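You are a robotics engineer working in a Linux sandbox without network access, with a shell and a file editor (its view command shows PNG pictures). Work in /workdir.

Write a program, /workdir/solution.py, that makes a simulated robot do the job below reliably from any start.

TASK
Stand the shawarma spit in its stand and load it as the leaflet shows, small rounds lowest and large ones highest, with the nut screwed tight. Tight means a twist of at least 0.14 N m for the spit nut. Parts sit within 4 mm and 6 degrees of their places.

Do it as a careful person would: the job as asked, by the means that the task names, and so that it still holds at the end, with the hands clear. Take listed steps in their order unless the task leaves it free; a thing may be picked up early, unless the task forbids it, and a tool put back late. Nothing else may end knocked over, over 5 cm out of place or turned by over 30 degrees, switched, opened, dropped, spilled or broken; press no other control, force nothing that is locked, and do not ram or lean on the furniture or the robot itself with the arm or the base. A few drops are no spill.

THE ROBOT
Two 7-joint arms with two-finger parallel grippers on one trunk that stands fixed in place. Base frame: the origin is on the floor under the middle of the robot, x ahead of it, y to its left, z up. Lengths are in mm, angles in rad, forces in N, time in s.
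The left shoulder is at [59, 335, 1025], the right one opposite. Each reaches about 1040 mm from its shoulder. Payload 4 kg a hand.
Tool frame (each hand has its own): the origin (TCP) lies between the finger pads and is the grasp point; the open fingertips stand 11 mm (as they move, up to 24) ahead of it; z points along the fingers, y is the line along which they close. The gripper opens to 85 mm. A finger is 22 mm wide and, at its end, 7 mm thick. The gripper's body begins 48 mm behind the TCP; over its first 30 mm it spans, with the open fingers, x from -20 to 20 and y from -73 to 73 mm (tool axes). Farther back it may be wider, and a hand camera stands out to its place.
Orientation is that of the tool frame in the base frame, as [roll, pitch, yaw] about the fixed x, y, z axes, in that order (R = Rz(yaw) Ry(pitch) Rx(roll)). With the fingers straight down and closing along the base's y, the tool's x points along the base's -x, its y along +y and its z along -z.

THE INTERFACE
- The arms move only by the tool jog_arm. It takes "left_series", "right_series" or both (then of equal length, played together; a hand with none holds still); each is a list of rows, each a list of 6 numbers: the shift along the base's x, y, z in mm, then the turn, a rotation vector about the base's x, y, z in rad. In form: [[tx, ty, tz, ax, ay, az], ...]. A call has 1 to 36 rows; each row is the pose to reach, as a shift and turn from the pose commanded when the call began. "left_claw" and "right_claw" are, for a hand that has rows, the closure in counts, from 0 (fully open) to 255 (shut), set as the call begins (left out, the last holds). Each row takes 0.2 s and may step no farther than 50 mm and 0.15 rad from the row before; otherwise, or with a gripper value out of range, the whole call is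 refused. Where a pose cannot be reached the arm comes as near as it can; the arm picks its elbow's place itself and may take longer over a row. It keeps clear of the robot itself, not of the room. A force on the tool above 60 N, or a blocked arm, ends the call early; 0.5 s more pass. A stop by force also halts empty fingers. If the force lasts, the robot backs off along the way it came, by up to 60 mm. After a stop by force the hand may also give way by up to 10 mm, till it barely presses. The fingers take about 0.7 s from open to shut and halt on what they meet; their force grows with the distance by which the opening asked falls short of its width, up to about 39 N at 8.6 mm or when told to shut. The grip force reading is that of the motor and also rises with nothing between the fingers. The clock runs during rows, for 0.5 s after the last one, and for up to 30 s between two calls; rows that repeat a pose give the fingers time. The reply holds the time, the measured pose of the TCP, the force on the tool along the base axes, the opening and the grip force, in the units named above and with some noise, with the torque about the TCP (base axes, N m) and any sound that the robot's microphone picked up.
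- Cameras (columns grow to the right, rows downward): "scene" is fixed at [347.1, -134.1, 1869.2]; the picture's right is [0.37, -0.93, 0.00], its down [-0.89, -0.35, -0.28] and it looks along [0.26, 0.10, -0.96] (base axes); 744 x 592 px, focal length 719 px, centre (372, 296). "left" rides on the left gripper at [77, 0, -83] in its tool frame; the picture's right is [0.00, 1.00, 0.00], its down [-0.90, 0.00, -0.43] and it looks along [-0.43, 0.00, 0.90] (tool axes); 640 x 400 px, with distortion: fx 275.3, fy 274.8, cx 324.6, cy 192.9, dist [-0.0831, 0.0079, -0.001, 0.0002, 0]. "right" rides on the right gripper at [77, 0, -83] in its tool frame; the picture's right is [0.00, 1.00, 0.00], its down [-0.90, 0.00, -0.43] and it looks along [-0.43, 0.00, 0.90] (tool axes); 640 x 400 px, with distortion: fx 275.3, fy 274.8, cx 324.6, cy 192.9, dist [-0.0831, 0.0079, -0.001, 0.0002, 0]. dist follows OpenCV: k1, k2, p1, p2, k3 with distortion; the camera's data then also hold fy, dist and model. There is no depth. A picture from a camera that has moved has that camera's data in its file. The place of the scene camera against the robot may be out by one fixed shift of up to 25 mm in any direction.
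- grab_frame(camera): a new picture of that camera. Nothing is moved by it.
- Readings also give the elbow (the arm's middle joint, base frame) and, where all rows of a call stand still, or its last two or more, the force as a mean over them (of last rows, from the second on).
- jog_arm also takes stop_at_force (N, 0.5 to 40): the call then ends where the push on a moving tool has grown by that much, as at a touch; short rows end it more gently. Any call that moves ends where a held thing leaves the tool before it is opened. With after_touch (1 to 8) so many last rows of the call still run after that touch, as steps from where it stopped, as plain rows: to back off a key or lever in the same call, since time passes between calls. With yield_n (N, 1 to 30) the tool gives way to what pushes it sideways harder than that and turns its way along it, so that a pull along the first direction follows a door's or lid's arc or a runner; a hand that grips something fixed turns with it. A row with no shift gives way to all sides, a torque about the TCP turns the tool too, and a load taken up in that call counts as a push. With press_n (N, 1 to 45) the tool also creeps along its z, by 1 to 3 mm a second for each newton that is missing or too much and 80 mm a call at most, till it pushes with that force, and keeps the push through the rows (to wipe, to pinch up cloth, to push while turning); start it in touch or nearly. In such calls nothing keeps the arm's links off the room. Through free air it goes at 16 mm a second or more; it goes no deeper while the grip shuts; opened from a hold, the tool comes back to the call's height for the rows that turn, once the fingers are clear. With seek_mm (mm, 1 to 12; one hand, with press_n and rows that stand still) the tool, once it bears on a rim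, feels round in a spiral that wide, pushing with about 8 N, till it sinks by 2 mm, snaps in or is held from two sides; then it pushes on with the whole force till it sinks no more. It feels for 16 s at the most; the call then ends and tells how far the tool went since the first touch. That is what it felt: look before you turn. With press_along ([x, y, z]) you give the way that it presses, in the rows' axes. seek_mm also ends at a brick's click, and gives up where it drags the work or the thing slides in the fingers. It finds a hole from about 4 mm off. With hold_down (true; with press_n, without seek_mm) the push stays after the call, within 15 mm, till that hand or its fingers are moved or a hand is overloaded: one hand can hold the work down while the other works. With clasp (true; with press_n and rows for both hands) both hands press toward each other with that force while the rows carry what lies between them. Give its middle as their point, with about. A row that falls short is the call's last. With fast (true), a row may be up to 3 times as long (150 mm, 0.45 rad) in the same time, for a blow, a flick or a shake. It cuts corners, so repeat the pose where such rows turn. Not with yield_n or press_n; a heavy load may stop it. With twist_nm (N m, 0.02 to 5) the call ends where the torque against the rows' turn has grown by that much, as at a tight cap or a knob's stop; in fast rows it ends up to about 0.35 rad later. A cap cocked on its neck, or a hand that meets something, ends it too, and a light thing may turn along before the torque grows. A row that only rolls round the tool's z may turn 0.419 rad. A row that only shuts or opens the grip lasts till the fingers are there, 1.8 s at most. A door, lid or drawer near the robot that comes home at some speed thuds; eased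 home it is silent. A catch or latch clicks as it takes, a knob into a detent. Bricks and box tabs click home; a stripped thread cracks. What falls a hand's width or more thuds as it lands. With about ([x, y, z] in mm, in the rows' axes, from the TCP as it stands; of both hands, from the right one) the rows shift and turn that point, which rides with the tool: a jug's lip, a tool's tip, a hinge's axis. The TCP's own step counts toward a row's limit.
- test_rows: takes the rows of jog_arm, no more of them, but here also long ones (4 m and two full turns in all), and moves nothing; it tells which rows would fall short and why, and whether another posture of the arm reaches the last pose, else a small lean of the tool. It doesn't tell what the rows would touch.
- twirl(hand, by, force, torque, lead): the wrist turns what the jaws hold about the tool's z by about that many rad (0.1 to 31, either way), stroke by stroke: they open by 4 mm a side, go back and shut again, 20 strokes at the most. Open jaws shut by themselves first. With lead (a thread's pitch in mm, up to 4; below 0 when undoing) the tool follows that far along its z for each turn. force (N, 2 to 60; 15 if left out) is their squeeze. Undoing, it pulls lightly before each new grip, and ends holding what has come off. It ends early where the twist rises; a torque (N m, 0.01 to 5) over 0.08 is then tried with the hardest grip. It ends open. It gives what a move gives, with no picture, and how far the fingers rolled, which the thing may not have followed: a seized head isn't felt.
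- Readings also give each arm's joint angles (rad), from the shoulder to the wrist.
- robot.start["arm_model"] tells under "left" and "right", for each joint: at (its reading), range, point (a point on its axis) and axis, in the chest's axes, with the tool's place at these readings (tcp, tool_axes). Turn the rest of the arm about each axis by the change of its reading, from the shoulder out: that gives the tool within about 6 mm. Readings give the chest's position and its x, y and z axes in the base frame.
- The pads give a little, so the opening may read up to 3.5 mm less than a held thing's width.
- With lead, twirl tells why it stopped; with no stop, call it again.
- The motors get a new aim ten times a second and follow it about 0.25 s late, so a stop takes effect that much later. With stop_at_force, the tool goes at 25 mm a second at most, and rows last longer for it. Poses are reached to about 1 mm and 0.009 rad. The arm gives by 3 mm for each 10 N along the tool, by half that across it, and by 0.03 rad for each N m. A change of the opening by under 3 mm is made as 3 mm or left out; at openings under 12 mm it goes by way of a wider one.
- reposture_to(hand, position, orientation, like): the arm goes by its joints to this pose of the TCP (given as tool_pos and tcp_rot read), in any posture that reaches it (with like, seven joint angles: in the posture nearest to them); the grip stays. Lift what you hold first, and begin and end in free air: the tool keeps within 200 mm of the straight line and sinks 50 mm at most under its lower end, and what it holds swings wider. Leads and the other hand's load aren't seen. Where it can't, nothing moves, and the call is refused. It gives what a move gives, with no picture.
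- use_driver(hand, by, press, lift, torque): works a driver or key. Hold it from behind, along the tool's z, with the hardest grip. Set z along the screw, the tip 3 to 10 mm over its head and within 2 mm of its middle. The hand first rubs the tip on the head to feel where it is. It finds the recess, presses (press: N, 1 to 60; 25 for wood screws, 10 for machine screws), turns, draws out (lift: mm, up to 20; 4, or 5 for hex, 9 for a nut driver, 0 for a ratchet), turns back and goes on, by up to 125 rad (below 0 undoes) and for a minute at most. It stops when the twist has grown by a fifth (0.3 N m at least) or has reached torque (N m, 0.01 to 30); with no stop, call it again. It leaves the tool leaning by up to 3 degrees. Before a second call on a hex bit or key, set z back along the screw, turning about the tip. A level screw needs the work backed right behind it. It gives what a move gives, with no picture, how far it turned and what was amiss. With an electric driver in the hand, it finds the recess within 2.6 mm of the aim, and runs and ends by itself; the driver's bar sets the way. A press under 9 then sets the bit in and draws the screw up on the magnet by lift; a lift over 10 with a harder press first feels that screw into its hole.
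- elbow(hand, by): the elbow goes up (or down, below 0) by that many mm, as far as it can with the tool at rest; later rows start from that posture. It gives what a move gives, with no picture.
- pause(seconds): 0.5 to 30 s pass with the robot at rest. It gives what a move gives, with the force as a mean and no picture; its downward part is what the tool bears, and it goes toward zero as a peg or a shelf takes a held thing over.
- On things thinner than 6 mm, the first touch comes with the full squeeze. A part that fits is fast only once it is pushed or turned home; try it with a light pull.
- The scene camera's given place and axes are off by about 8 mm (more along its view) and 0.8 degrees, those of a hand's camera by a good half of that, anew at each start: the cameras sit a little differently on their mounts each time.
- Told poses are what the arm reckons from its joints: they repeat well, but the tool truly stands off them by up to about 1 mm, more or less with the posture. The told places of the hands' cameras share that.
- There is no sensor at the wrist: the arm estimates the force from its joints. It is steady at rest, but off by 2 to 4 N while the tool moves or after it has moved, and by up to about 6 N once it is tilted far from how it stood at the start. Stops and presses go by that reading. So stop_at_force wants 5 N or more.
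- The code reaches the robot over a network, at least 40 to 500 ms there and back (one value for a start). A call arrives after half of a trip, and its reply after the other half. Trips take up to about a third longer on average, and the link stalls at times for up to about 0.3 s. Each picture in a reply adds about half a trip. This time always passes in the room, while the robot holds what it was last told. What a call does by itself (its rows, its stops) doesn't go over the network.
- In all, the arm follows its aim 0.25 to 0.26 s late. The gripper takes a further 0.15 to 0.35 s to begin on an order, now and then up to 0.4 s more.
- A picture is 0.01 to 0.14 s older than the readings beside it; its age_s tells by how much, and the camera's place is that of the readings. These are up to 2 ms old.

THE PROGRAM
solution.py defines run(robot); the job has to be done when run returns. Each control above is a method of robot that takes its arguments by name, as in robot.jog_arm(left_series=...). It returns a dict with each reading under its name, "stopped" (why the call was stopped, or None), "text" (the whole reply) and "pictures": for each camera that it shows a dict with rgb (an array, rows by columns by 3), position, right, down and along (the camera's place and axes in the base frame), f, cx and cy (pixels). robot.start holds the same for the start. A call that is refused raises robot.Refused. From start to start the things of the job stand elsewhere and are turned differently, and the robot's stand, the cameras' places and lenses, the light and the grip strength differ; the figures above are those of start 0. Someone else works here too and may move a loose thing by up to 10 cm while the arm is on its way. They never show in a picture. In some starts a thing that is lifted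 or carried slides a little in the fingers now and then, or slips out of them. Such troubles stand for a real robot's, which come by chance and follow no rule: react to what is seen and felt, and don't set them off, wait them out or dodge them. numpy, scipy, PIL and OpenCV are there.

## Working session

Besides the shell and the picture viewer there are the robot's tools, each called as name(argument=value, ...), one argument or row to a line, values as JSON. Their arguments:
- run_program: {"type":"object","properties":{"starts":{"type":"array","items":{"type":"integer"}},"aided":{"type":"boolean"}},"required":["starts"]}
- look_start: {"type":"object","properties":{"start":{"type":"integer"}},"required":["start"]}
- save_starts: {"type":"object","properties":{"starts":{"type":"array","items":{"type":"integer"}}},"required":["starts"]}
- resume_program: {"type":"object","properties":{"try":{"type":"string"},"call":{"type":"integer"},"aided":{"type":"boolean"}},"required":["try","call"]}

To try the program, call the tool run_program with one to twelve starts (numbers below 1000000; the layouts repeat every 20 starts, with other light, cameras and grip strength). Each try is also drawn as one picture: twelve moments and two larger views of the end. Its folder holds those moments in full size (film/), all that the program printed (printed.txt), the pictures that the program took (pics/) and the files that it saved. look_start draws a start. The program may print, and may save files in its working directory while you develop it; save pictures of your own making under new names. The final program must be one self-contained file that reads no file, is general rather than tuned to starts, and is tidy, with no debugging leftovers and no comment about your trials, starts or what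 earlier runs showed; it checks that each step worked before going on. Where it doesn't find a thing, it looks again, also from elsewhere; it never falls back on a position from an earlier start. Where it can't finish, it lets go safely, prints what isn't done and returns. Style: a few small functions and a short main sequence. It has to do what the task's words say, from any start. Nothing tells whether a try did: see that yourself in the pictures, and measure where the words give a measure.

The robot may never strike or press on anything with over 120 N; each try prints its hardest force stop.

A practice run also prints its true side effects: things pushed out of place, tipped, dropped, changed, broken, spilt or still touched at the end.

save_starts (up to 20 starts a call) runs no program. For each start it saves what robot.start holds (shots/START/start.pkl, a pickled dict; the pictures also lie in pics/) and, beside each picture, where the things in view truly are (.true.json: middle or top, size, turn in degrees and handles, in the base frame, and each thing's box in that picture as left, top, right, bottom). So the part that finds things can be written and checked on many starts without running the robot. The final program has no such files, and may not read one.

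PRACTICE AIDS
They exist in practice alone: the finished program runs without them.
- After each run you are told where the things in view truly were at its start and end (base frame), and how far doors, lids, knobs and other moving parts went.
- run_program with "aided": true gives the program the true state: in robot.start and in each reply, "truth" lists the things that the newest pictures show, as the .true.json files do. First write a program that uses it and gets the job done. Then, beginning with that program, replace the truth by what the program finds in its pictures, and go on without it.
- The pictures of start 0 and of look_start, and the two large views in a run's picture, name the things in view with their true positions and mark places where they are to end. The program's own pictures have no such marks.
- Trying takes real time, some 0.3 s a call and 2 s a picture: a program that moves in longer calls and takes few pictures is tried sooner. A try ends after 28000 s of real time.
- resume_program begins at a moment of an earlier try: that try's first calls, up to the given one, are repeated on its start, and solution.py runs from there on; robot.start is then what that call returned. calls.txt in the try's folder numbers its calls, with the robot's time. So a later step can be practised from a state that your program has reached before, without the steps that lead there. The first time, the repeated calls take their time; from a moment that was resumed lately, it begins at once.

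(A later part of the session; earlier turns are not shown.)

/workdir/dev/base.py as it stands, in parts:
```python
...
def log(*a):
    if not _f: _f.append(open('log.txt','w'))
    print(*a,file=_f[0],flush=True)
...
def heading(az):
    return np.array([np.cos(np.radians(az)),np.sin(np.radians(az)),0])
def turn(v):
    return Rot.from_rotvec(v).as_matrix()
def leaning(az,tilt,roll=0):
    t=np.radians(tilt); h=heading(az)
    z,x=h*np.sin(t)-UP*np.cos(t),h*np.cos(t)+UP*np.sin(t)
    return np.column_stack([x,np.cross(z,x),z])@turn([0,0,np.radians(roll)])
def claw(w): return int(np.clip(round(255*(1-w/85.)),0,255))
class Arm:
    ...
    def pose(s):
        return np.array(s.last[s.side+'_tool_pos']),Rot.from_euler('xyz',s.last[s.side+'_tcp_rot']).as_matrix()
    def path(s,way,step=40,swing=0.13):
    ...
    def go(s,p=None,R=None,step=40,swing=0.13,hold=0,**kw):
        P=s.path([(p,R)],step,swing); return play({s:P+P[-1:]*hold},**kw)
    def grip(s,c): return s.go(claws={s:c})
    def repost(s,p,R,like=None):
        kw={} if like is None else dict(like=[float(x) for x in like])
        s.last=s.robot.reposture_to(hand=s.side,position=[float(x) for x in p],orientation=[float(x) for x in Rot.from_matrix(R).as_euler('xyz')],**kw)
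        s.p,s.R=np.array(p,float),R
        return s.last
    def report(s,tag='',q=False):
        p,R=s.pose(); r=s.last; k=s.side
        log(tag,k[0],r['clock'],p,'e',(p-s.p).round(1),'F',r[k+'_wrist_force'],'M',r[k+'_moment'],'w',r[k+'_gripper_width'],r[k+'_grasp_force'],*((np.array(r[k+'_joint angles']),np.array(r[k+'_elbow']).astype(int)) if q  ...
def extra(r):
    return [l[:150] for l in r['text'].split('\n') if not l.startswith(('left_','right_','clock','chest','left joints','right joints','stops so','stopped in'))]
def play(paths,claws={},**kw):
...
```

```bash
cd /workdir; cat runs/012_start2/log.txt | cut -c1-200 | head -60; ls runs/012_start2/pics | grep png | tail -5 | tr '\n' ' '
```

```text
0 579.4 22.5 M -0.03 0.05 0.11 twist -0.06 F [ 0.3 -0.4 -0.6] turned None [690.0, 0.0, 1007.0] [1000.0, 1015.0] 1025.0 None
1 589.8 20.1 M -0.07 -0.02 0.06 twist -0.08 F [-0.3  0.9  0. ] turned 100.0 [690.0, 0.0, 1007.0] [999.0, 1014.0] 1024.9 None
2 599.7 20.2 M -0.04 0.22 0.24 twist -0.02 F [0.  0.7 0. ] turned 100.0 [690.0, -1.0, 1007.0] [999.0, 1014.0] 1024.7 None
3 610.1 19.7 M -0.03 0.17 0.2 twist -0.03 F [ 0.1 -0.1  0.1] turned 99.0 [690.0, 0.0, 1006.0] [999.0, 1014.0] 1023.9 None
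4 620.3 20.4 M -0.02 0.23 0.22 twist 0.01 F [-0.1  0.   0. ] turned 99.0 [690.0, 0.0, 1006.0] [999.0, 1014.0] 1024.0 None
5 630.3 16.3 M -0.03 0.2 0.23 twist -0.03 F [-0.8  0.2  0.2] turned 100.0 [690.0, 0.0, 1006.0] [998.0, 1013.0] 1023.5 None
6 640.5 20.5 M 0.03 0.12 0.17 twist -0.05 F [0.3 0.4 0. ] turned 99.0 [690.0, 0.0, 1006.0] [998.0, 1013.0] 1023.4 None
7 650.7 19.9 M 0.08 0.1 0.16 twist -0.06 F [0.1 1.1 0.1] turned 99.0 [690.0, -1.0, 1005.0] [998.0, 1013.0] 1022.9 None
8 660.9 16.2 M 0.0 0.14 0.14 twist 0.0 F [-0.3  0.3  0.1] turned 101.0 [690.0, -1.0, 1005.0] [997.0, 1013.0] 1022.8 None
9 670.9 20.4 M 0.14 0.04 0.04 twist 0.0 F [ 0.   0.7 -0.1] turned 98.0 [690.0, -1.0, 1005.0] [997.0, 1012.0] 1022.5 None
10 681.1 20.0 M 0.17 0.03 0.06 twist -0.03 F [ 0.   0.  -0.1] turned 99.0 [690.0, 0.0, 1004.0] [997.0, 1012.0] 1021.6 None
11 691.5 20.1 M 0.01 0.11 0.1 twist 0.01 F [-0.3  0.7 -0.2] turned 101.0 [690.0, -1.0, 1004.0] [997.0, 1012.0] 1021.3 None
12 702.3 20.5 M 0.04 0.11 0.09 twist 0.02 F [-0.3  0.6 -0.1] turned 99.0 [690.0, -1.0, 1004.0] [996.0, 1011.0] 1021.2 None
13 712.4 20.7 M 0.08 0.03 0.04 twist -0.01 F [-0.1 -0.3  0. ] turned 99.0 [690.0, 0.0, 1004.0] [996.0, 1011.0] 1021.1 None
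14 722.8 19.9 M 0.0 0.0 -0.06 twist 0.06 F [-0.4  0.6  0. ] turned 100.0 [690.0, 0.0, 1003.0] [996.0, 1011.0] 1020.8 None
15 732.8 20.5 M 0.08 -0.08 -0.05 twist -0.03 F [ 0.   0.6 -0.2] turned 99.0 [690.0, -1.0, 1003.0] [996.0, 1011.0] 1020.8 None
16 742.8 19.9 M 0.04 0.13 0.07 twist 0.06 F [-0.3  0.9 -0.1] turned 100.0 [690.0, -1.0, 1003.0] [995.0, 1010.0] 1020.3 None
17 753.2 20.4 M -0.04 -0.01 0.02 twist -0.03 F [0.  0.  0.1] turned 99.0 [690.0, 0.0, 1003.0] [995.0, 1010.0] 1020.4 None
18 763.5 20.4 M -0.01 0.13 0.17 twist -0.04 F [0.  0.8 0.2] turned 100.0 [690.0, -1.0, 1002.0] [995.0, 1010.0] 1019.3 None
19 773.8 20.5 M 0.03 0.11 0.08 twist 0.03 F [-0.5  0.4  0.1] turned 99.0 [690.0, 0.0, 1002.0] [994.0, 1010.0] 1019.3 None
20 784.1 20.6 M -0.02 0.2 0.25 twist -0.05 F [-0.4  0.3 -0.3] turned 100.0 [690.0, 0.0, 1002.0] [994.0, 1009.0] 1018.9 None
21 794.1 20.4 M -0.15 0.13 0.11 twist 0.02 F [ 0.  -0.2  0. ] turned 75.0 [690.0, 0.0, 1001.0] [994.0, 1009.0] 1019.1 None
22 804.3 19.6 M -0.01 0.21 0.09 twist 0.12 F [-0.8  0.9  2.7] turned 0.0 [690.0, 0.0, 1001.0] [994.0, 1009.0] 1017.7 None
23 814.5 20.1 M -0.03 0.2 0.25 twist -0.05 F [ 0.2 -0.7  2.4] turned 0.0 [690.0, 0.0, 1001.0] [994.0, 1009.0] 1017.8 None
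24 826.0 24.5 M -0.05 -0.2 -0.07 twist -0.13 F [-0.6 -1.1  1.8] turned 0.0 [690.0, 0.0, 1001.0] [994.0, 1009.0] 1018.1 None
25 836.6 24.6 M 0.08 0.1 0.08 twist 0.02 F [ 0.4 -0.5  0. ] turned 0.0 [690.0, 0.0, 1001.0] [994.0, 1009.0] 1018.9 None
26 846.9 41.6 M -0.06 0.28 0.08 twist 0.2 F [ 1.1 -1.5  3.1] turned 0.0 [690.0, 0.0, 1002.0] [994.0, 1009.0] 1017.6 None
27 856.9 41.9 M -0.15 0.23 0.02 twist 0.21 F [-1.4 -2.9  1.8] turned 0.0 [690.0, 1.0, 1002.0] [994.0, 1009.0] 1018.0 None
347_left.png 467_left.png 469_left.png 470_right.png 
```

```bash
cd /workdir && cat > dev/e11.py <<'EOF'
AX=np.array([690,0,0.])
IDS={(574,-99):0,(567,-82):3,(543,-149):4,(519,-51):5,(581,-131):6,(583,-81):7,(631,-171):8,(584,-99):9}
def mirror(a,p,az,tilt,roll=0): return np.array(p)*[1,a.sg,1],leaning(-a.sg*az,tilt,-a.sg*roll)
def like(a,q): return np.array(q)*[a.sg,1,a.sg,1,a.sg,1,a.sg]
def home(a): return mirror(a,(580,270,1080),15,65)
def T(r,nm,near=None):
    c=[t for t in r['truth'] if nm in t['name']]
    if near is not None: c.sort(key=lambda t:np.linalg.norm(np.array(t['centre'])-near))
    return c[0] if c else dict(centre=None,tilt=None,yaw=None,foot_top_z=None)
def S(t): return t['centre'],t['tilt'],t['yaw']
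def tip(w): return 24+57.15*(np.sqrt(1-((w/2-5.87)/57.15)**2)-0.9947)
def spit(a,src,dst,look):
    Q=leaning(-25,55); src=np.r_[src,850.]; dst=np.r_[dst,850.]
    play({a:a.path([(src-Q[:,2]*70,Q)])},claws={a:claw(50)}); a.go(src-Q[:,2]*8,step=20); a.grip(255)
    for tag,p,st in (('up',a.p+[0,0,38],10),('go',dst-Q[:,2]*8+[0,0,38],30)):
        r=a.go(p,step=st); t=T(r,'sha'); P,M=a.pose(); d=(np.array(t['centre'])-P)
        if r['stopped'] or abs(d[2]-22.4)>2 or t['tilt']>1 or r['left_gripper_width']<8:
            log(tag,'EVENT',r['stopped'],d,S(t),r['left_gripper_width']); r=a.go(hold=8); log('  later',S(T(r,'sha')),r['left_gripper_width']); look()
            if r['left_gripper_width']<8 or T(r,'sha')['tilt']>2: return False
    a.go(a.p-[0,0,60],step=5,stop_at_force=8); a.grip(claw(50)); a.go(a.p-Q[:,2]*60); log('spit',a.last['clock'],S(T(a.last,'sha')))
    return T(a.last,'sha')['tilt']<8
def pick_loose(a,c,d,h,w):
    Q=leaning(-a.sg*30,40); off=Q@[-4,0,15]; p=np.r_[c[:2],740+(14 if h>30 else 11)]-off
    play({a:a.path([(np.r_[a.p[:2],max(a.p[2],880)],None),(p+[0,0,110],Q),(p+[0,0,50],Q)])},claws={a:claw(d+16)})
    a.go(p,step=12); a.grip(claw(w)); return p
LOOSE=(('onion half',54,20,50),('cored tomato',53,34,50),('top collar',35,12,0))
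def run(robot):
    n=IDS[tuple(int(v) for v in T(robot.start,'onion')['centre'][:2])] if T(robot.start,'onion')['centre'] else 9
    L,R=Arm(robot,'left'),Arm(robot,'right'); both=(L,R)
    play({a:a.path([([380,a.sg*330,1150],None)]) for a in both})
    for a in both: a.repost(*home(a),like(a,[0,0.1,0,2.3,-0.6,-0.45,0.45]))
    def look(cam='scene'): return robot.grab_frame(camera=cam)
    look()
    if n==0:
        L.go([560,200,1080],leaning(-25,55)); here,there=(625,170),(690,0)
        for k in range(24):
            here=T(L.last,'sha')['centre'][:2] if k else here
            if not spit(L,here,((690,0),(625,170))[k%2],look): break
    if n==3:
        for k in range(30):
            nm,d,h,w=LOOSE[k%3]; t=T(look() if k<3 else R.last,nm)
            if not t['centre'] or abs(t['tilt'])>10 or t['centre'][0]>670 or t['centre'][2]<700: continue
            p=pick_loose(R,np.array(t['centre']),d,h,w); c0=np.array(t['centre'])-p; out=[]
            for tag,q,st in (('up',p+[0,0,60],15),('high',[620,-130,1060],40),('back',p+[0,0,60],40)):
                r=R.go(q,step=st); t=T(r,nm); P,M=R.pose()
                if r['stopped'] or r['right_gripper_width']<d-4:
                    R.go(hold=8); out.append(f'{tag} OUT {(r["stopped"] or "")[:18]} {P} {S(T(look(),nm))}'); break
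                c=np.array(t['centre'])-P
                if np.linalg.norm(c-c0)>2.5: out.append(f'{tag} slid {c-c0} {t["tilt"]}')
                c0=c
            else: R.go(p+[0,0,1],step=10,stop_at_force=8); R.grip(claw(d+16))
            log(k,R.last['clock'],nm,*out)
    if n==9:
        for z in (40,120,250):
            for nm,d,h,w in LOOSE+(('spit nut',27,15,0),):
                t=T(look(),nm)
                if not t['centre'] or t['tilt']>10 or t['centre'][0]>670 or t['centre'][2]<700: continue
                a=L if t['centre'][1]>0 else R
                p=pick_loose(a,np.array(t['centre']),d,h,w); a.go(p+[0,0,z]); a.grip(claw(d+8)); r=a.go(hold=8); log(z,nm,t['centre'],'->',S(T(r,nm)))
                a.go(np.r_[a.p[:2],900])
        look()
    if n in (4,6):
        a=L; L.go([560,200,1080],leaning(-25,55)); spit(L,(625,170),(690,0),look); L.go(*home(L))
        pick_loose(a,np.array(T(look(),'nut')['centre']),27,15,0); G=np.array([-4,0,15.])
        a.go(a.p+[0,0,60],step=15); a.go(a.p+[0,0,50],leaning(-55,40)); a.go([620,130,1060]); Q=leaning(27,40); R.go([500,-330,1100])
        a.go(AX+[0,0,1024]-Q@G,Q); look('left'); p=a.p
        for dx in (4,3,2,0):
            a.go(p+[dx,0,0]); c=T(a.last,'nut')['centre']; r=a.go(a.p-[0,0,22],step=2,stop_at_force=6); log('offset',dx,c,'->',T(r,'nut')['centre'],T(r,'nut')['foot_top_z'],S(T(r,'sha')))
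            if T(r,'nut')['foot_top_z'][0]<1001: break
        c=a.p+a.R@G; p0,R0=a.p,a.R
        def at(t,dz): return c+turn([0,0,-t])@(p0-c)-[0,0,dz],turn([0,0,-t])@R0
        ts=np.linspace(0,1.92,14); dz=0; prev=T(a.last,'nut')['yaw']; level=0.3; stuck=0
        for k in range(34):
            a.grip(255); m0=a.last['left_moment'][2]; f=a.last['left_grasp_force']
            r=play({a:[at(t,dz+t*0.16) for t in ts[1:]]},twist_nm=level); t=T(r,'nut'); done=np.linalg.norm(Rot.from_matrix(a.pose()[1]@R0.T).as_rotvec())
            a.grip(claw(38)); turned=(prev-t['yaw'])%360; prev=t['yaw']
            log(k,r['clock'],f,'level',level,'M',m0,r['left_moment'][2],a.last['left_moment'][2],'hand',round(np.degrees(done)),'nut',turned,t['foot_top_z'],T(r,'sha')['yaw'],(r['stopped'] or '')[:18],*extra(r))
            dz+=done*0.16
            if turned<8 or turned>300:
                stuck+=1; level=round(level+0.12,2)
                if stuck>=7: break
            play({a:[at(t,dz) for t in ts[::-1] if t<done-0.02 or t==0]})
    if n in (5,7,8):
        for y,r,t,w,nm,spot in {5:[(240,53,14,10,'medium',(560,370)),(332,63,14,9,'large',(450,200))],7:[(286,43,14,10,'small',(600,370)),(194,48,14,11,'fat',(480,300))],8:[(-194,41,6,0,'foot',(600,-450)),(-240,63,14,9,'large',(450,-330))]}[n]:
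            a=L if y>0 else R; b=R if y>0 else L
            c=np.array([760,y,746+r]); Q=leaning(0,60); s=r-1
            play({a:a.path([(c-Q[:,2]*(s+50)+[0,0,90],Q),(c-Q[:,2]*(s+50),Q)])},claws={a:claw(t+7)}); a.go(c-Q[:,2]*s,step=12); a.grip(claw(w)); a.go(a.p+[0,0,160],step=20)
            H=leaning(-a.sg*75,90,-a.sg*90); a.go(np.r_[spot,930]-H[:,2]*s,H); a.go(np.r_[a.p[:2],835]); a.grip(0); a.go(a.p-H[:,2]*50); a.go(a.p+[0,0,100]); a.go(*home(a)); a.report('laid',1)
            for trial,(deep,lean,sq) in enumerate(((4,8,4),(3,8,5),(4,0,4),(5,12,6))):
                tr=T(look(),nm,np.r_[spot,747]); c=np.array(tr['centre'],float); top=740+t; log(nm,'lies',S(tr))
                az=-a.sg*45; Q=turn(heading(az)*np.radians(lean)*-a.sg)@leaning(az,45); wc=r-5; wo=wc+11
                corner=np.array([-11,a.sg*(wo/2+3.5),tip(wo)]); p=np.r_[c[:2],top-deep]-Q@corner
                play({a:a.path([(p+[0,0,130],Q),(p+[0,0,30],Q)])},claws={a:claw(wo)})
                if trial==0: look(a.side)
                a.go(p,step=3,stop_at_force=6); a.report('in'); log('   depth',top-(a.pose()[0]+Q@corner)[2],S(T(a.last,nm,c)))
                if trial==0: look(a.side)
                a.go(a.p+[0,0,0.5]); a.grip(claw(wc-sq)); a.report('pinch'); log('   ',S(T(a.last,nm,c)))
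                a.go(a.p+[0,0,30],step=5); a.report('lift'); tr=T(a.last,nm,c); log('   lifted',deep,lean,S(tr))
                if tr['centre'][2]>765: break
                a.go(*home(a))
            else: continue
            rel=(np.array(tr['centre'])-a.p)@a.R; m=np.array([590,0,1000.])
            a.go(a.p+[0,0,200],step=25); a.go(m-a.R@rel); a.report('mid',1); tr=T(look(b.side),nm,m); log('   mid',S(tr))
            if tr['centre'] is None or tr['centre'][2]<900: a.go(*home(a)); continue
            H=leaning(-b.sg*45,90,-b.sg*90); c=np.array(tr['centre'],float)
            play({b:b.path([(c-H[:,2]*(s+90),H)])},claws={b:claw(t+14)}); look(b.side); b.go(c-H[:,2]*(s+2),step=10,stop_at_force=8); b.report('take',1); look(a.side)
            b.grip(claw(w)); b.report('took'); a.grip(claw(wo)); a.go(a.p+[0,0,60],step=10); log('   given',S(T(a.last,nm,m)),b.pose()[0]); look(a.side)
            a.go(*home(a)); b.go([520,b.sg*500,900]); b.grip(0); b.go(b.p-H[:,2]*50); b.go(*home(b))
EOF
cat dev/base.py dev/e11.py > solution.py
```

```text
(no output)
```

run_program(
  starts=[0,3,4,5,6,7,8,9],
  aided=true,
)

```text
start 0: the program ran to its end; ended at 104 s after 46 calls; force stops 1, the hardest at 73 N; side effects: spit rod is still touched; picture: runs/013_start0/film.png
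truly, at the start (base frame, mm): shawarma spit middle [625.0, 170.0, 877.0], turned -90.0 degrees; foot plate middle [760.0, -194.0, 787.0], turned 90.0 degrees; small chicken round middle [760.0, 286.0, 789.0], turned 90.0 degrees; small chicken round middle [760.0, -286.0, 789.0], turned 90.0 degrees; fat round middle [760.0, 194.0, 794.0], turned 90.0 degrees; medium chicken round middle [760.0, 240.0, 799.0], turned 180.0 degrees; medium chicken round middle [760.0, -148.0, 799.0], turned 180.0 degrees; medium chicken round middle [760.0, -378.0, 799.0], turned 180.0 degrees; fat round middle [760.0, -332.0, 794.0], turned 90.0 degrees; large chicken round middle [760.0, 332.0, 809.0], turned 90.0 degrees; large chicken round middle [760.0, 148.0, 809.0], turned 90.0 degrees; large chicken round middle [760.0, -240.0, 809.0], turned 90.0 degrees; onion half middle [574.0, -99.0, 750.0], turned -108.0 degrees; cored tomato middle [618.0, -237.0, 757.0], turned -105.0 degrees; top collar middle [501.0, -261.0, 746.0], turned -92.0 degrees; spit nut middle [649.0, 280.0, 747.0], turned -127.0 degrees
truly, at the end (base frame, mm): shawarma spit middle [632.0, 162.0, 877.0], turned -90.0 degrees; foot plate middle [760.0, -194.0, 787.0], turned 90.0 degrees; small chicken round middle [760.0, 286.0, 789.0], turned 90.0 degrees; small chicken round middle [760.0, -286.0, 789.0], turned 90.0 degrees; fat round middle [760.0, 194.0, 794.0], turned 90.0 degrees; medium chicken round middle [760.0, 240.0, 799.0], turned 180.0 degrees; medium chicken round middle [760.0, -148.0, 799.0], turned 180.0 degrees; medium chicken round middle [760.0, -378.0, 799.0], turned 180.0 degrees; fat round middle [760.0, -332.0, 794.0], turned 90.0 degrees; large chicken round middle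 [760.0, 332.0, 809.0], turned 90.0 degrees; large chicken round middle [760.0, 148.0, 809.0], turned 90.0 degrees; large chicken round middle [760.0, -240.0, 809.0], turned 90.0 degrees; onion half middle [574.0, -99.0, 750.0], turned -108.0 degrees; cored tomato middle [618.0, -237.0, 757.0], turned -105.0 degrees; top collar middle [501.0, -261.0, 746.0], turned -92.0 degrees; spit nut middle [649.0, 280.0, 747.0], turned -127.0 degrees

start 3: the program ran to its end; ended at 509 s after 242 calls; force stops 0; side effects: none; picture: runs/013_start3/film.png
truly, at the start (base frame, mm): shawarma spit middle [625.0, 170.0, 877.0], turned -90.0 degrees; foot plate middle [760.0, -194.0, 787.0], turned 90.0 degrees; small chicken round middle [760.0, 286.0, 789.0], turned 90.0 degrees; small chicken round middle [760.0, -286.0, 789.0], turned 90.0 degrees; fat round middle [760.0, 194.0, 794.0], turned 90.0 degrees; medium chicken round middle [760.0, 240.0, 799.0], turned 180.0 degrees; medium chicken round middle [760.0, -148.0, 799.0], turned 180.0 degrees; medium chicken round middle [760.0, -378.0, 799.0], turned 180.0 degrees; fat round middle [760.0, -332.0, 794.0], turned 90.0 degrees; large chicken round middle [760.0, 332.0, 809.0], turned 90.0 degrees; large chicken round middle [760.0, 148.0, 809.0], turned 90.0 degrees; large chicken round middle [760.0, -240.0, 809.0], turned 90.0 degrees; onion half middle [567.0, -82.0, 750.0], turned -55.0 degrees; cored tomato middle [551.0, -217.0, 757.0], turned -99.0 degrees; top collar middle [569.0, -339.0, 746.0], turned -123.0 degrees; spit nut middle [579.0, 285.0, 747.0], turned -61.0 degrees
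truly, at the end (base frame, mm): shawarma spit middle [625.0, 170.0, 877.0], turned -90.0 degrees; foot plate middle [760.0, -194.0, 787.0], turned 90.0 degrees; small chicken round middle [760.0, 286.0, 789.0], turned 90.0 degrees; small chicken round middle [760.0, -286.0, 789.0], turned 90.0 degrees; fat round middle [760.0, 194.0, 794.0], turned 90.0 degrees; medium chicken round middle [760.0, 240.0, 799.0], turned 180.0 degrees; medium chicken round middle [760.0, -148.0, 799.0], turned 180.0 degrees; medium chicken round middle [760.0, -378.0, 799.0], turned 180.0 degrees; fat round middle [760.0, -332.0, 794.0], turned 90.0 degrees; large chicken round middle [760.0, 332.0, 809.0], turned 90.0 degrees; large chicken round middle [760.0, 148.0, 809.0], turned 90.0 degrees; large chicken round middle [760.0, -240.0, 809.0], turned 90.0 degrees; onion half middle [592.0, -83.0, 750.0], turned -61.0 degrees; cored tomato middle [553.0, -213.0, 757.0], turned -91.0 degrees; top collar middle [566.0, -348.0, 746.0], turned -120.0 degrees; spit nut middle [579.0, 285.0, 747.0], turned -61.0 degrees

start 4: the program crashed; ended at 293 s after 152 calls; force stops 0; side effects: none; picture: runs/013_start4/film.png
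truly, at the start (base frame, mm): shawarma spit middle [625.0, 170.0, 877.0], turned -90.0 degrees; foot plate middle [760.0, -194.0, 787.0], turned 90.0 degrees; small chicken round middle [760.0, 286.0, 789.0], turned 90.0 degrees; small chicken round middle [760.0, -286.0, 789.0], turned 90.0 degrees; fat round middle [760.0, 194.0, 794.0], turned 90.0 degrees; medium chicken round middle [760.0, 240.0, 799.0], turned -180.0 degrees; medium chicken round middle [760.0, -148.0, 799.0], turned -180.0 degrees; medium chicken round middle [760.0, -378.0, 799.0], turned -180.0 degrees; fat round middle [760.0, -332.0, 794.0], turned 90.0 degrees; large chicken round middle [760.0, 332.0, 809.0], turned 90.0 degrees; large chicken round middle [760.0, 148.0, 809.0], turned 90.0 degrees; large chicken round middle [760.0, -240.0, 809.0], turned 90.0 degrees; onion half middle [543.0, -149.0, 750.0], turned -74.0 degrees; cored tomato middle [647.0, -270.0, 757.0], turned -98.0 degrees; top collar middle [640.0, -368.0, 746.0], turned -53.0 degrees; spit nut middle [637.0, 279.0, 747.0], turned -97.0 degrees
truly, at the end (base frame, mm): shawarma spit middle [690.0, 0.0, 877.0], turned -88.0 degrees; foot plate middle [760.0, -194.0, 787.0], turned 90.0 degrees; small chicken round middle [760.0, 286.0, 789.0], turned 90.0 degrees; small chicken round middle [760.0, -286.0, 789.0], turned 90.0 degrees; fat round middle [760.0, 194.0, 794.0], turned 90.0 degrees; medium chicken round middle [760.0, 240.0, 799.0], turned -180.0 degrees; medium chicken round middle [760.0, -148.0, 799.0], turned -180.0 degrees; medium chicken round middle [760.0, -378.0, 799.0], turned -180.0 degrees; fat round middle [760.0, -332.0, 794.0], turned 90.0 degrees; large chicken round middle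 [760.0, 332.0, 809.0], turned 90.0 degrees; large chicken round middle [760.0, 148.0, 809.0], turned 90.0 degrees; large chicken round middle [760.0, -240.0, 809.0], turned 90.0 degrees; onion half middle [543.0, -149.0, 750.0], turned -74.0 degrees; cored tomato middle [647.0, -270.0, 757.0], turned -98.0 degrees; top collar middle [640.0, -368.0, 746.0], turned -53.0 degrees; spit nut middle [690.0, 0.0, 1003.0], turned -117.0 degrees
Traceback (most recent call last):
  File "solution.py", line 150, in run
    play({a:[at(t,dz) for t in ts[::-1] if t<done-0.02 or t==0]})
    ~~~~^^^^^^^^^^^^^^^^^^^^^^^^^^^^^^^^^^^^^^^^^^^^^^^^^^^^^^^^^
  File "solution.py", line 58, in play
    r=s.robot.jog_arm(**a,**kw)
Refused: row 1 steps farther than a row can; nothing moved

start 5: the program ran to its end; ended at 166 s after 86 calls; force stops 0; side effects: none; picture: runs/013_start5/film.png
truly, at the start (base frame, mm): shawarma spit middle [625.0, 170.0, 877.0], turned -90.0 degrees; foot plate middle [760.0, -194.0, 787.0], turned 90.0 degrees; small chicken round middle [760.0, 286.0, 789.0], turned 90.0 degrees; small chicken round middle [760.0, -286.0, 789.0], turned 90.0 degrees; fat round middle [760.0, 194.0, 794.0], turned 90.0 degrees; medium chicken round middle [760.0, 240.0, 799.0], turned 180.0 degrees; medium chicken round middle [760.0, -148.0, 799.0], turned 180.0 degrees; medium chicken round middle [760.0, -378.0, 799.0], turned 180.0 degrees; fat round middle [760.0, -332.0, 794.0], turned 90.0 degrees; large chicken round middle [760.0, 332.0, 809.0], turned 90.0 degrees; large chicken round middle [760.0, 148.0, 809.0], turned 90.0 degrees; large chicken round middle [760.0, -240.0, 809.0], turned 90.0 degrees; onion half middle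 [519.0, -51.0, 750.0], turned -115.0 degrees; cored tomato middle [545.0, -206.0, 757.0], turned -112.0 degrees; top collar middle [647.0, -275.0, 746.0], turned -120.0 degrees; spit nut middle [503.0, 227.0, 747.0], turned -78.0 degrees
truly, at the end (base frame, mm): shawarma spit middle [632.0, 164.0, 877.0], turned -90.0 degrees; foot plate middle [760.0, -194.0, 787.0], turned 90.0 degrees; small chicken round middle [760.0, 286.0, 789.0], turned 90.0 degrees; small chicken round middle [760.0, -286.0, 789.0], turned 90.0 degrees; fat round middle [760.0, 194.0, 794.0], turned 90.0 degrees; medium chicken round middle [516.0, -526.0, 747.0], turned -138.0 degrees; medium chicken round middle [760.0, -148.0, 799.0], turned 180.0 degrees; medium chicken round middle [760.0, -378.0, 799.0], turned 180.0 degrees; fat round middle [760.0, -332.0, 794.0], turned 90.0 degrees; large chicken round middle [551.0, -529.0, 761.0], turned -141.0 degrees; large chicken round middle [760.0, 148.0, 809.0], turned 90.0 degrees; large chicken round middle [760.0, -240.0, 809.0], turned 90.0 degrees; onion half middle [519.0, -51.0, 750.0], turned -115.0 degrees; cored tomato middle [545.0, -206.0, 757.0], turned -112.0 degrees; top collar middle [647.0, -275.0, 746.0], turned -120.0 degrees; spit nut middle [529.0, 241.0, 747.0], turned -58.0 degrees

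start 6: the program crashed; ended at 294 s after 118 calls; force stops 0; side effects: none; picture: runs/013_start6/film.png
truly, at the start (base frame, mm): shawarma spit middle [625.0, 170.0, 877.0], turned -90.0 degrees; foot plate middle [760.0, -194.0, 787.0], turned 90.0 degrees; small chicken round middle [760.0, 286.0, 789.0], turned 90.0 degrees; small chicken round middle [760.0, -286.0, 789.0], turned 90.0 degrees; fat round middle [760.0, 194.0, 794.0], turned 90.0 degrees; medium chicken round middle [760.0, 240.0, 799.0], turned 180.0 degrees; medium chicken round middle [760.0, -148.0, 799.0], turned 180.0 degrees; medium chicken round middle [760.0, -378.0, 799.0], turned 180.0 degrees; fat round middle [760.0, -332.0, 794.0], turned 90.0 degrees; large chicken round middle [760.0, 332.0, 809.0], turned 90.0 degrees; large chicken round middle [760.0, 148.0, 809.0], turned 90.0 degrees; large chicken round middle [760.0, -240.0, 809.0], turned 90.0 degrees; onion half middle [581.0, -131.0, 750.0], turned -111.0 degrees; cored tomato middle [549.0, -242.0, 757.0], turned -56.0 degrees; top collar middle [607.0, -339.0, 746.0], turned -114.0 degrees; spit nut middle [495.0, 222.0, 747.0], turned -81.0 degrees
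truly, at the end (base frame, mm): shawarma spit middle [690.0, 0.0, 877.0], turned -89.0 degrees; foot plate middle [760.0, -194.0, 787.0], turned 90.0 degrees; small chicken round middle [760.0, 286.0, 789.0], turned 90.0 degrees; small chicken round middle [760.0, -286.0, 789.0], turned 90.0 degrees; fat round middle [760.0, 194.0, 794.0], turned 90.0 degrees; medium chicken round middle [760.0, 240.0, 799.0], turned 180.0 degrees; medium chicken round middle [760.0, -148.0, 799.0], turned 180.0 degrees; medium chicken round middle [760.0, -378.0, 799.0], turned 180.0 degrees; fat round middle [760.0, -332.0, 794.0], turned 90.0 degrees; large chicken round middle [760.0, 332.0, 809.0], turned 90.0 degrees; large chicken round middle [760.0, 148.0, 809.0], turned 90.0 degrees; large chicken round middle [760.0, -240.0, 809.0], turned 90.0 degrees; onion half middle [581.0, -131.0, 750.0], turned -111.0 degrees; cored tomato middle [549.0, -242.0, 757.0], turned -56.0 degrees; top collar middle [607.0, -339.0, 746.0], turned -114.0 degrees; spit nut middle [690.0, 0.0, 1002.0], turned -1.0 degrees
Traceback (most recent call last):
  File "solution.py", line 150, in run
    play({a:[at(t,dz) for t in ts[::-1] if t<done-0.02 or t==0]})
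    ~~~~^^^^^^^^^^^^^^^^^^^^^^^^^^^^^^^^^^^^^^^^^^^^^^^^^^^^^^^^^
  File "solution.py", line 58, in play
    r=s.robot.jog_arm(**a,**kw)
Refused: row 1 steps farther than a row can; nothing moved

start 7: the program ran to its end; ended at 130 s after 60 calls; force stops 1, the hardest at 60 N; side effects: none; picture: runs/013_start7/film.png
truly, at the start (base frame, mm): shawarma spit middle [625.0, 170.0, 877.0], turned -90.0 degrees; foot plate middle [760.0, -194.0, 787.0], turned 90.0 degrees; small chicken round middle [760.0, 286.0, 789.0], turned 90.0 degrees; small chicken round middle [760.0, -286.0, 789.0], turned 90.0 degrees; fat round middle [760.0, 194.0, 794.0], turned 90.0 degrees; medium chicken round middle [760.0, 240.0, 799.0], turned 180.0 degrees; medium chicken round middle [760.0, -148.0, 799.0], turned 180.0 degrees; medium chicken round middle [760.0, -378.0, 799.0], turned 180.0 degrees; fat round middle [760.0, -332.0, 794.0], turned 90.0 degrees; large chicken round middle [760.0, 332.0, 809.0], turned 90.0 degrees; large chicken round middle [760.0, 148.0, 809.0], turned 90.0 degrees; large chicken round middle [760.0, -240.0, 809.0], turned 90.0 degrees; onion half middle [583.0, -81.0, 750.0], turned -126.0 degrees; cored tomato middle [583.0, -256.0, 757.0], turned -104.0 degrees; top collar middle [513.0, -321.0, 746.0], turned -88.0 degrees; spit nut middle [536.0, 180.0, 747.0], turned -73.0 degrees
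truly, at the end (base frame, mm): shawarma spit middle [624.0, 162.0, 877.0], turned -90.0 degrees; foot plate middle [760.0, -194.0, 787.0], turned 90.0 degrees; small chicken round middle [615.0, 25.0, 767.0], turned 162.0 degrees; small chicken round middle [760.0, -286.0, 789.0], turned 90.0 degrees; fat round middle [765.0, 191.0, 794.0], turned 90.0 degrees; medium chicken round middle [755.0, 241.0, 799.0], turned 180.0 degrees; medium chicken round middle [760.0, -148.0, 799.0], turned 180.0 degrees; medium chicken round middle [760.0, -378.0, 799.0], turned 180.0 degrees; fat round middle [760.0, -332.0, 794.0], turned 90.0 degrees; large chicken round middle [761.0, 331.0, 809.0], turned 90.0 degrees; large chicken round middle [760.0, 148.0, 809.0], turned 90.0 degrees; large chicken round middle [760.0, -240.0, 809.0], turned 90.0 degrees; onion half middle [583.0, -81.0, 750.0], turned -126.0 degrees; cored tomato middle [583.0, -256.0, 757.0], turned -104.0 degrees; top collar middle [513.0, -321.0, 746.0], turned -88.0 degrees; spit nut middle [536.0, 180.0, 747.0], turned -73.0 degrees

start 8: the program ran to its end; ended at 124 s after 60 calls; force stops 1, the hardest at 60 N; side effects: none; picture: runs/013_start8/film.png
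truly, at the start (base frame, mm): shawarma spit middle [625.0, 170.0, 877.0], turned -90.0 degrees; foot plate middle [760.0, -194.0, 787.0], turned 90.0 degrees; small chicken round middle [760.0, 286.0, 789.0], turned 90.0 degrees; small chicken round middle [760.0, -286.0, 789.0], turned 90.0 degrees; fat round middle [760.0, 194.0, 794.0], turned 90.0 degrees; medium chicken round middle [760.0, 240.0, 799.0], turned 180.0 degrees; medium chicken round middle [760.0, -148.0, 799.0], turned 180.0 degrees; medium chicken round middle [760.0, -378.0, 799.0], turned 180.0 degrees; fat round middle [760.0, -332.0, 794.0], turned 90.0 degrees; large chicken round middle [760.0, 332.0, 809.0], turned 90.0 degrees; large chicken round middle [760.0, 148.0, 809.0], turned 90.0 degrees; large chicken round middle [760.0, -240.0, 809.0], turned 90.0 degrees; onion half middle [631.0, -171.0, 750.0], turned -71.0 degrees; cored tomato middle [532.0, -168.0, 757.0], turned -81.0 degrees; top collar middle [558.0, -323.0, 746.0], turned -127.0 degrees; spit nut middle [511.0, 256.0, 747.0], turned -62.0 degrees
truly, at the end (base frame, mm): shawarma spit middle [625.0, 170.0, 877.0], turned -90.0 degrees; foot plate middle [590.0, -448.0, 782.0], turned 165.0 degrees; small chicken round middle [760.0, 286.0, 789.0], turned 90.0 degrees; small chicken round middle [760.0, -286.0, 789.0], turned 90.0 degrees; fat round middle [760.0, 194.0, 794.0], turned 90.0 degrees; medium chicken round middle [760.0, 240.0, 799.0], turned 180.0 degrees; medium chicken round middle [760.0, -148.0, 799.0], turned 180.0 degrees; medium chicken round middle [760.0, -378.0, 799.0], turned 180.0 degrees; fat round middle [760.0, -332.0, 794.0], turned 90.0 degrees; large chicken round middle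 [760.0, 332.0, 809.0], turned 90.0 degrees; large chicken round middle [760.0, 148.0, 809.0], turned 90.0 degrees; large chicken round middle [526.0, -232.0, 765.0], turned -172.0 degrees; onion half middle [631.0, -171.0, 750.0], turned -71.0 degrees; cored tomato middle [532.0, -168.0, 757.0], turned -81.0 degrees; top collar middle [558.0, -323.0, 746.0], turned -127.0 degrees; spit nut middle [511.0, 256.0, 747.0], turned -62.0 degrees

start 9: the program ran to its end; ended at 153 s after 87 calls; force stops 0; side effects: none; picture: runs/013_start9/film.png
truly, at the start (base frame, mm): shawarma spit middle [625.0, 170.0, 877.0], turned -90.0 degrees; foot plate middle [760.0, -194.0, 787.0], turned 90.0 degrees; small chicken round middle [760.0, 286.0, 789.0], turned 90.0 degrees; small chicken round middle [760.0, -286.0, 789.0], turned 90.0 degrees; fat round middle [760.0, 194.0, 794.0], turned 90.0 degrees; medium chicken round middle [760.0, 240.0, 799.0], turned 180.0 degrees; medium chicken round middle [760.0, -148.0, 799.0], turned 180.0 degrees; medium chicken round middle [760.0, -378.0, 799.0], turned 180.0 degrees; fat round middle [760.0, -332.0, 794.0], turned 90.0 degrees; large chicken round middle [760.0, 332.0, 809.0], turned 90.0 degrees; large chicken round middle [760.0, 148.0, 809.0], turned 90.0 degrees; large chicken round middle [760.0, -240.0, 809.0], turned 90.0 degrees; onion half middle [584.0, -99.0, 750.0], turned -64.0 degrees; cored tomato middle [639.0, -241.0, 757.0], turned -109.0 degrees; top collar middle [630.0, -352.0, 746.0], turned -121.0 degrees; spit nut middle [556.0, 190.0, 747.0], turned -105.0 degrees
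truly, at the end (base frame, mm): shawarma spit middle [625.0, 170.0, 877.0], turned -90.0 degrees; foot plate middle [760.0, -194.0, 787.0], turned 90.0 degrees; small chicken round middle [760.0, 286.0, 789.0], turned 90.0 degrees; small chicken round middle [760.0, -286.0, 789.0], turned 90.0 degrees; fat round middle [760.0, 194.0, 794.0], turned 90.0 degrees; medium chicken round middle [760.0, 240.0, 799.0], turned 180.0 degrees; medium chicken round middle [760.0, -148.0, 799.0], turned 180.0 degrees; medium chicken round middle [760.0, -378.0, 799.0], turned 180.0 degrees; fat round middle [760.0, -332.0, 794.0], turned 90.0 degrees; large chicken round middle [760.0, 332.0, 809.0], turned 90.0 degrees; large chicken round middle [760.0, 148.0, 809.0], turned 90.0 degrees; large chicken round middle [760.0, -240.0, 809.0], turned 90.0 degrees; onion half middle [596.0, -98.0, 750.0], turned -57.0 degrees; cored tomato middle [657.0, -124.0, 757.0], turned -22.0 degrees; top collar middle [608.0, -324.0, 746.0], turned -167.0 degrees; spit nut middle [163.0, -45.0, 53.0], turned 57.0 degrees
```

```bash
cd /workdir; for s in 0 3 9 4 6; do echo == $s; cat runs/013_start$s/log.txt | grep -v '^STOPPED\|^spit .* 0, -90' | cut -c1-170 | head -42; done
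```

```text
== 0
up EVENT None [  7.1  -3.7 -15.4] ([626.0, 169.0, 877.0], 0, -90.0) 9.5
  later ([626.0, 169.0, 877.0], 0, -90.0) 9.5
go EVENT stopped in row 5 (left hand): the force on the tool passed its limit at 73 N (the readings are from after the stop); the commanded pose is now the measured one [
  later ([632.0, 162.0, 877.0], 5, -90.0) 5.3
== 3
0 36.0 onion half high OUT stopped in row 4 ( [ 592.5 -109.7  949.8] ([591.0, -84.0, 750.0], 0, -64.0)
1 52.0 cored tomato
2 69.3 top collar
3 86.0 onion half
4 101.6 cored tomato
5 118.7 top collar
6 137.7 onion half
7 154.0 cored tomato
8 171.1 top collar
9 188.4 onion half
10 205.5 cored tomato
11 222.7 top collar
12 241.0 onion half
13 257.3 cored tomato
14 266.9 top collar up OUT stopped in row 4 ( [ 563.3 -341.1  822.4] ([565.0, -347.0, 746.0], 0, -115.0)
15 283.6 onion half
16 300.1 cored tomato
17 316.7 top collar
18 333.5 onion half
19 349.3 cored tomato
20 365.8 top collar
21 382.6 onion half
22 398.8 cored tomato
23 414.8 top collar
24 431.2 onion half
25 446.6 cored tomato
26 464.6 top collar
27 482.7 onion half
28 492.3 cored tomato up OUT stopped in row 4 ( [ 546.  -219.3  828.3] ([553.0, -213.0, 757.0], 0, -91.0)
29 508.7 top collar
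== 9
40 onion half [584.0, -99.0, 750.0] -> ([589.0, -98.0, 750.0], 0, -58.0)
40 cored tomato [639.0, -241.0, 757.0] -> ([630.0, -216.0, 757.0], 0, -116.0)
40 top collar [630.0, -352.0, 746.0] -> ([636.0, -352.0, 746.0], 0, -105.0)
40 spit nut [556.0, 190.0, 747.0] -> ([563.0, 195.0, 747.0], 0, -117.0)
120 onion half [589.0, -98.0, 750.0] -> ([589.0, -94.0, 750.0], 0, -70.0)
120 cored tomato [630.0, -216.0, 757.0] -> ([629.0, -214.0, 757.0], 0, -120.0)
120 top collar [636.0, -352.0, 746.0] -> ([608.0, -324.0, 746.0], 180, -167.0)
120 spit nut [563.0, 195.0, 747.0] -> ([162.0, -47.0, 55.0], 15, 56.0)
250 onion half [589.0, -94.0, 750.0] -> ([596.0, -98.0, 750.0], 0, -57.0)
250 cored tomato [629.0, -214.0, 757.0] -> ([657.0, -124.0, 757.0], 180, -22.0)
== 4
offset 4 [693.0, 1.0, 1020.0] -> [694.0, 1.0, 1015.0] [1008.0, 1023.0] ([690.0, 0.0, 877.0], 0, -90.0)
offset 3 [693.0, 1.0, 1020.0] -> [693.0, 1.0, 1015.0] [1008.0, 1023.0] ([690.0, 0.0, 877.0], 0, -90.0)
offset 2 [693.0, 0.0, 1020.0] -> [693.0, 0.0, 1015.0] [1008.0, 1023.0] ([690.0, 0.0, 877.0], 0, -90.0)
offset 0 [691.0, 1.0, 1020.0] -> [690.0, 0.0, 1008.0] [1000.0, 1015.0] ([690.0, 0.0, 877.0], 0, -90.0)
0 77.8 20.4 level 0.3 M 0.05 -0.15 0.13 hand 41 nut 40.0 [1000.0, 1015.0] -89.0 stopped in row 6 (
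1 86.6 19.8 level 0.3 M 0.1 0.32 0.26 hand 61 nut 61.0 [1000.0, 1015.0] -89.0 stopped in row 9 (
2 94.1 19.6 level 0.3 M 0.05 0.36 0.36 hand 58 nut 59.0 [1000.0, 1015.0] -91.0 stopped in row 8 (
3 100.6 19.9 level 0.3 M 0.11 0.02 0.09 hand 37 nut 37.0 [999.0, 1015.0] -91.0 stopped in row 5 (
4 110.1 20.4 level 0.3 M 0.22 0.03 0.14 hand 110 nut 110.0 [999.0, 1014.0] -93.0 
5 119.2 20.1 level 0.3 M 0.12 0.22 0.12 hand 59 nut 59.0 [999.0, 1014.0] -88.0 stopped in row 9 (
6 126.4 19.9 level 0.3 M -0.05 -0.03 0.02 hand 49 nut 49.0 [999.0, 1014.0] -88.0 stopped in row 7 (
7 133.1 19.6 level 0.3 M 0.11 0.07 0.11 hand 45 nut 45.0 [999.0, 1014.0] -91.0 stopped in row 6 (
8 141.3 19.5 level 0.3 M 0.0 0.2 0.05 hand 51 nut 50.0 [999.0, 1014.0] -88.0 stopped in row 8 (
9 147.8 20.1 level 0.3 M -0.04 0.01 0.02 hand 32 nut 31.0 [998.0, 1014.0] -90.0 stopped in row 5 (
10 154.9 19.5 level 0.3 M 0.22 0.06 0.01 hand 47 nut 46.0 [998.0, 1014.0] -88.0 stopped in row 7 (
11 161.6 19.9 level 0.3 M 0.06 0.1 0.12 hand 39 nut 39.0 [998.0, 1013.0] -89.0 stopped in row 6 (
12 167.4 20.1 level 0.3 M 0.05 -0.04 -0.05 hand 20 nut 20.0 [998.0, 1013.0] -91.0 stopped in row 3 (
13 173.5 19.8 level 0.3 M 0.05 0.21 0.24 hand 41 nut 41.0 [998.0, 1013.0] -89.0 stopped in row 6 (
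14 182.5 19.9 level 0.3 M 0.17 0.16 0.17 hand 110 nut 108.0 [998.0, 1013.0] -93.0 
15 189.9 20.1 level 0.3 M -0.11 0.12 0.13 hand 19 nut 20.0 [998.0, 1013.0] -88.0 stopped in row 4 (
16 198.8 20.1 level 0.3 M 0.04 0.05 0.07 hand 110 nut 109.0 [997.0, 1013.0] -92.0 
17 209.4 20.0 level 0.3 M 0.2 0.1 0.12 hand 86 nut 86.0 [997.0, 1012.0] -90.0 stopped in row 11 
18 216.8 18.9 level 0.3 M 0.01 -0.12 -0.09 hand 20 nut 22.0 [997.0, 1012.0] -89.0 stopped in row 4 (
19 223.3 20.0 level 0.3 M 0.27 0.12 0.13 hand 61 nut 61.0 [997.0, 1012.0] -90.0 stopped in row 8 (
20 229.4 19.5 level 0.3 M -0.03 0.09 -0.04 hand 18 nut 19.0 [997.0, 1012.0] -88.0 stopped in row 4 (
21 235.3 19.5 level 0.3 M 0.06 0.3 0.28 hand 28 nut 28.0 [997.0, 1012.0] -88.0 stopped in row 5 (
22 240.7 20.0 level 0.3 M -0.04 0.17 0.15 hand 20 nut 18.0 [997.0, 1012.0] -87.0 stopped in row 4 (
23 249.2 19.9 level 0.3 M 0.01 0.22 0.2 hand 97 nut 98.0 [996.0, 1012.0] -89.0 stopped in row 13 
24 256.8 20.0 level 0.3 M -0.16 0.07 0.12 hand 21 nut 21.0 [996.0, 1012.0] -88.0 stopped in row 4 (
25 262.9 19.9 level 0.3 M 0.03 0.12 0.19 hand 38 nut 39.0 [996.0, 1011.0] -89.0 stopped in row 6 (
26 270.2 19.7 level 0.3 M 0.19 0.05 0.12 hand 69 nut 69.0 [996.0, 1011.0] -90.0 stopped in row 9 (
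27 277.8 19.6 level 0.3 M 0.24 0.44 0.41 hand 46 nut 46.0 [996.0, 1011.0] -91.0 stopped in row 6 (
28 284.6 19.5 level 0.3 M 0.07 0.13 0.18 hand 38 nut 38.0 [996.0, 1011.0] -91.0 stopped in row 5 (
29 291.9 19.7 level 0.3 M 0.07 0.06 0.11 hand 51 nut 49.0 [996.0, 1011.0] -88.0 stopped in row 8 (
== 6
offset 4 [693.0, 0.0, 1020.0] -> [694.0, 0.0, 1015.0] [1008.0, 1023.0] ([690.0, 0.0, 877.0], 0, -90.0)
offset 3 [693.0, 0.0, 1021.0] -> [693.0, 0.0, 1015.0] [1008.0, 1023.0] ([690.0, 0.0, 877.0], 0, -90.0)
offset 2 [691.0, 0.0, 1020.0] -> [691.0, 0.0, 1008.0] [1000.0, 1015.0] ([691.0, 0.0, 877.0], 0, -90.0)
0 75.7 29.9 level 0.3 M -0.16 0.04 -0.08 hand 110 nut 110.0 [1000.0, 1015.0] -92.0 
1 85.2 29.9 level 0.3 M -0.3 -0.18 -0.18 hand 47 nut 46.0 [1000.0, 1015.0] -91.0 stopped in row 6 (
2 94.0 29.5 level 0.3 M -0.21 -0.27 -0.37 hand 110 nut 110.0 [999.0, 1015.0] -92.0 
3 104.6 29.4 level 0.3 M -0.23 -0.11 -0.15 hand 110 nut 110.0 [999.0, 1014.0] -91.0 
4 115.7 29.8 level 0.3 M -0.18 -0.24 -0.04 hand 110 nut 109.0 [999.0, 1014.0] -91.0 
5 126.3 29.6 level 0.3 M -0.02 -0.11 -0.11 hand 110 nut 110.0 [998.0, 1014.0] -92.0 
6 136.3 29.7 level 0.3 M -0.1 -0.19 0.01 hand 110 nut 110.0 [998.0, 1013.0] -92.0 
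7 146.9 30.1 level 0.3 M -0.13 -0.12 -0.08 hand 110 nut 109.0 [998.0, 1013.0] -91.0 
8 156.8 29.7 level 0.3 M -0.06 -0.12 0.07 hand 110 nut 110.0 [997.0, 1013.0] -92.0 
9 168.7 29.7 level 0.3 M -0.33 -0.08 -0.09 hand 110 nut 110.0 [997.0, 1012.0] -92.0 
10 180.0 30.4 level 0.3 M -0.25 -0.09 -0.01 hand 110 nut 108.0 [997.0, 1012.0] -91.0 
11 190.3 29.7 level 0.3 M -0.32 -0.07 -0.08 hand 57 nut 58.0 [997.0, 1012.0] -90.0 stopped in row 8 (
12 199.4 29.8 level 0.3 M -0.18 0.0 -0.03 hand 110 nut 110.0 [996.0, 1012.0] -91.0 
13 210.1 29.3 level 0.3 M -0.01 -0.09 -0.23 hand 110 nut 110.0 [996.0, 1011.0] -92.0 
14 222.4 29.9 level 0.3 M -0.25 -0.08 0.03 hand 110 nut 110.0 [996.0, 1011.0] -92.0 
15 233.8 29.6 level 0.3 M -0.19 -0.13 -0.09 hand 110 nut 109.0 [995.0, 1011.0] -91.0 
16 244.0 29.6 level 0.3 M -0.01 -0.14 0.05 hand 110 nut 110.0 [995.0, 1011.0] -92.0 
17 254.9 30.2 level 0.3 M -0.12 -0.07 -0.08 hand 110 nut 110.0 [995.0, 1010.0] -92.0 
18 266.5 29.4 level 0.3 M -0.23 -0.1 -0.01 hand 110 nut 110.0 [994.0, 1010.0] -92.0 
19 274.6 30.1 level 0.3 M -0.35 -0.14 -0.15 hand 23 nut 22.0 [994.0, 1010.0] -91.0 stopped in row 4 (
20 284.0 29.8 level 0.3 M -0.19 0.02 -0.05 hand 110 nut 109.0 [994.0, 1009.0] -92.0 
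21 292.6 30.0 level 0.3 M -0.2 -0.2 -0.17 hand 35 nut 36.0 [994.0, 1009.0] -89.0 stopped in row 6 (
```

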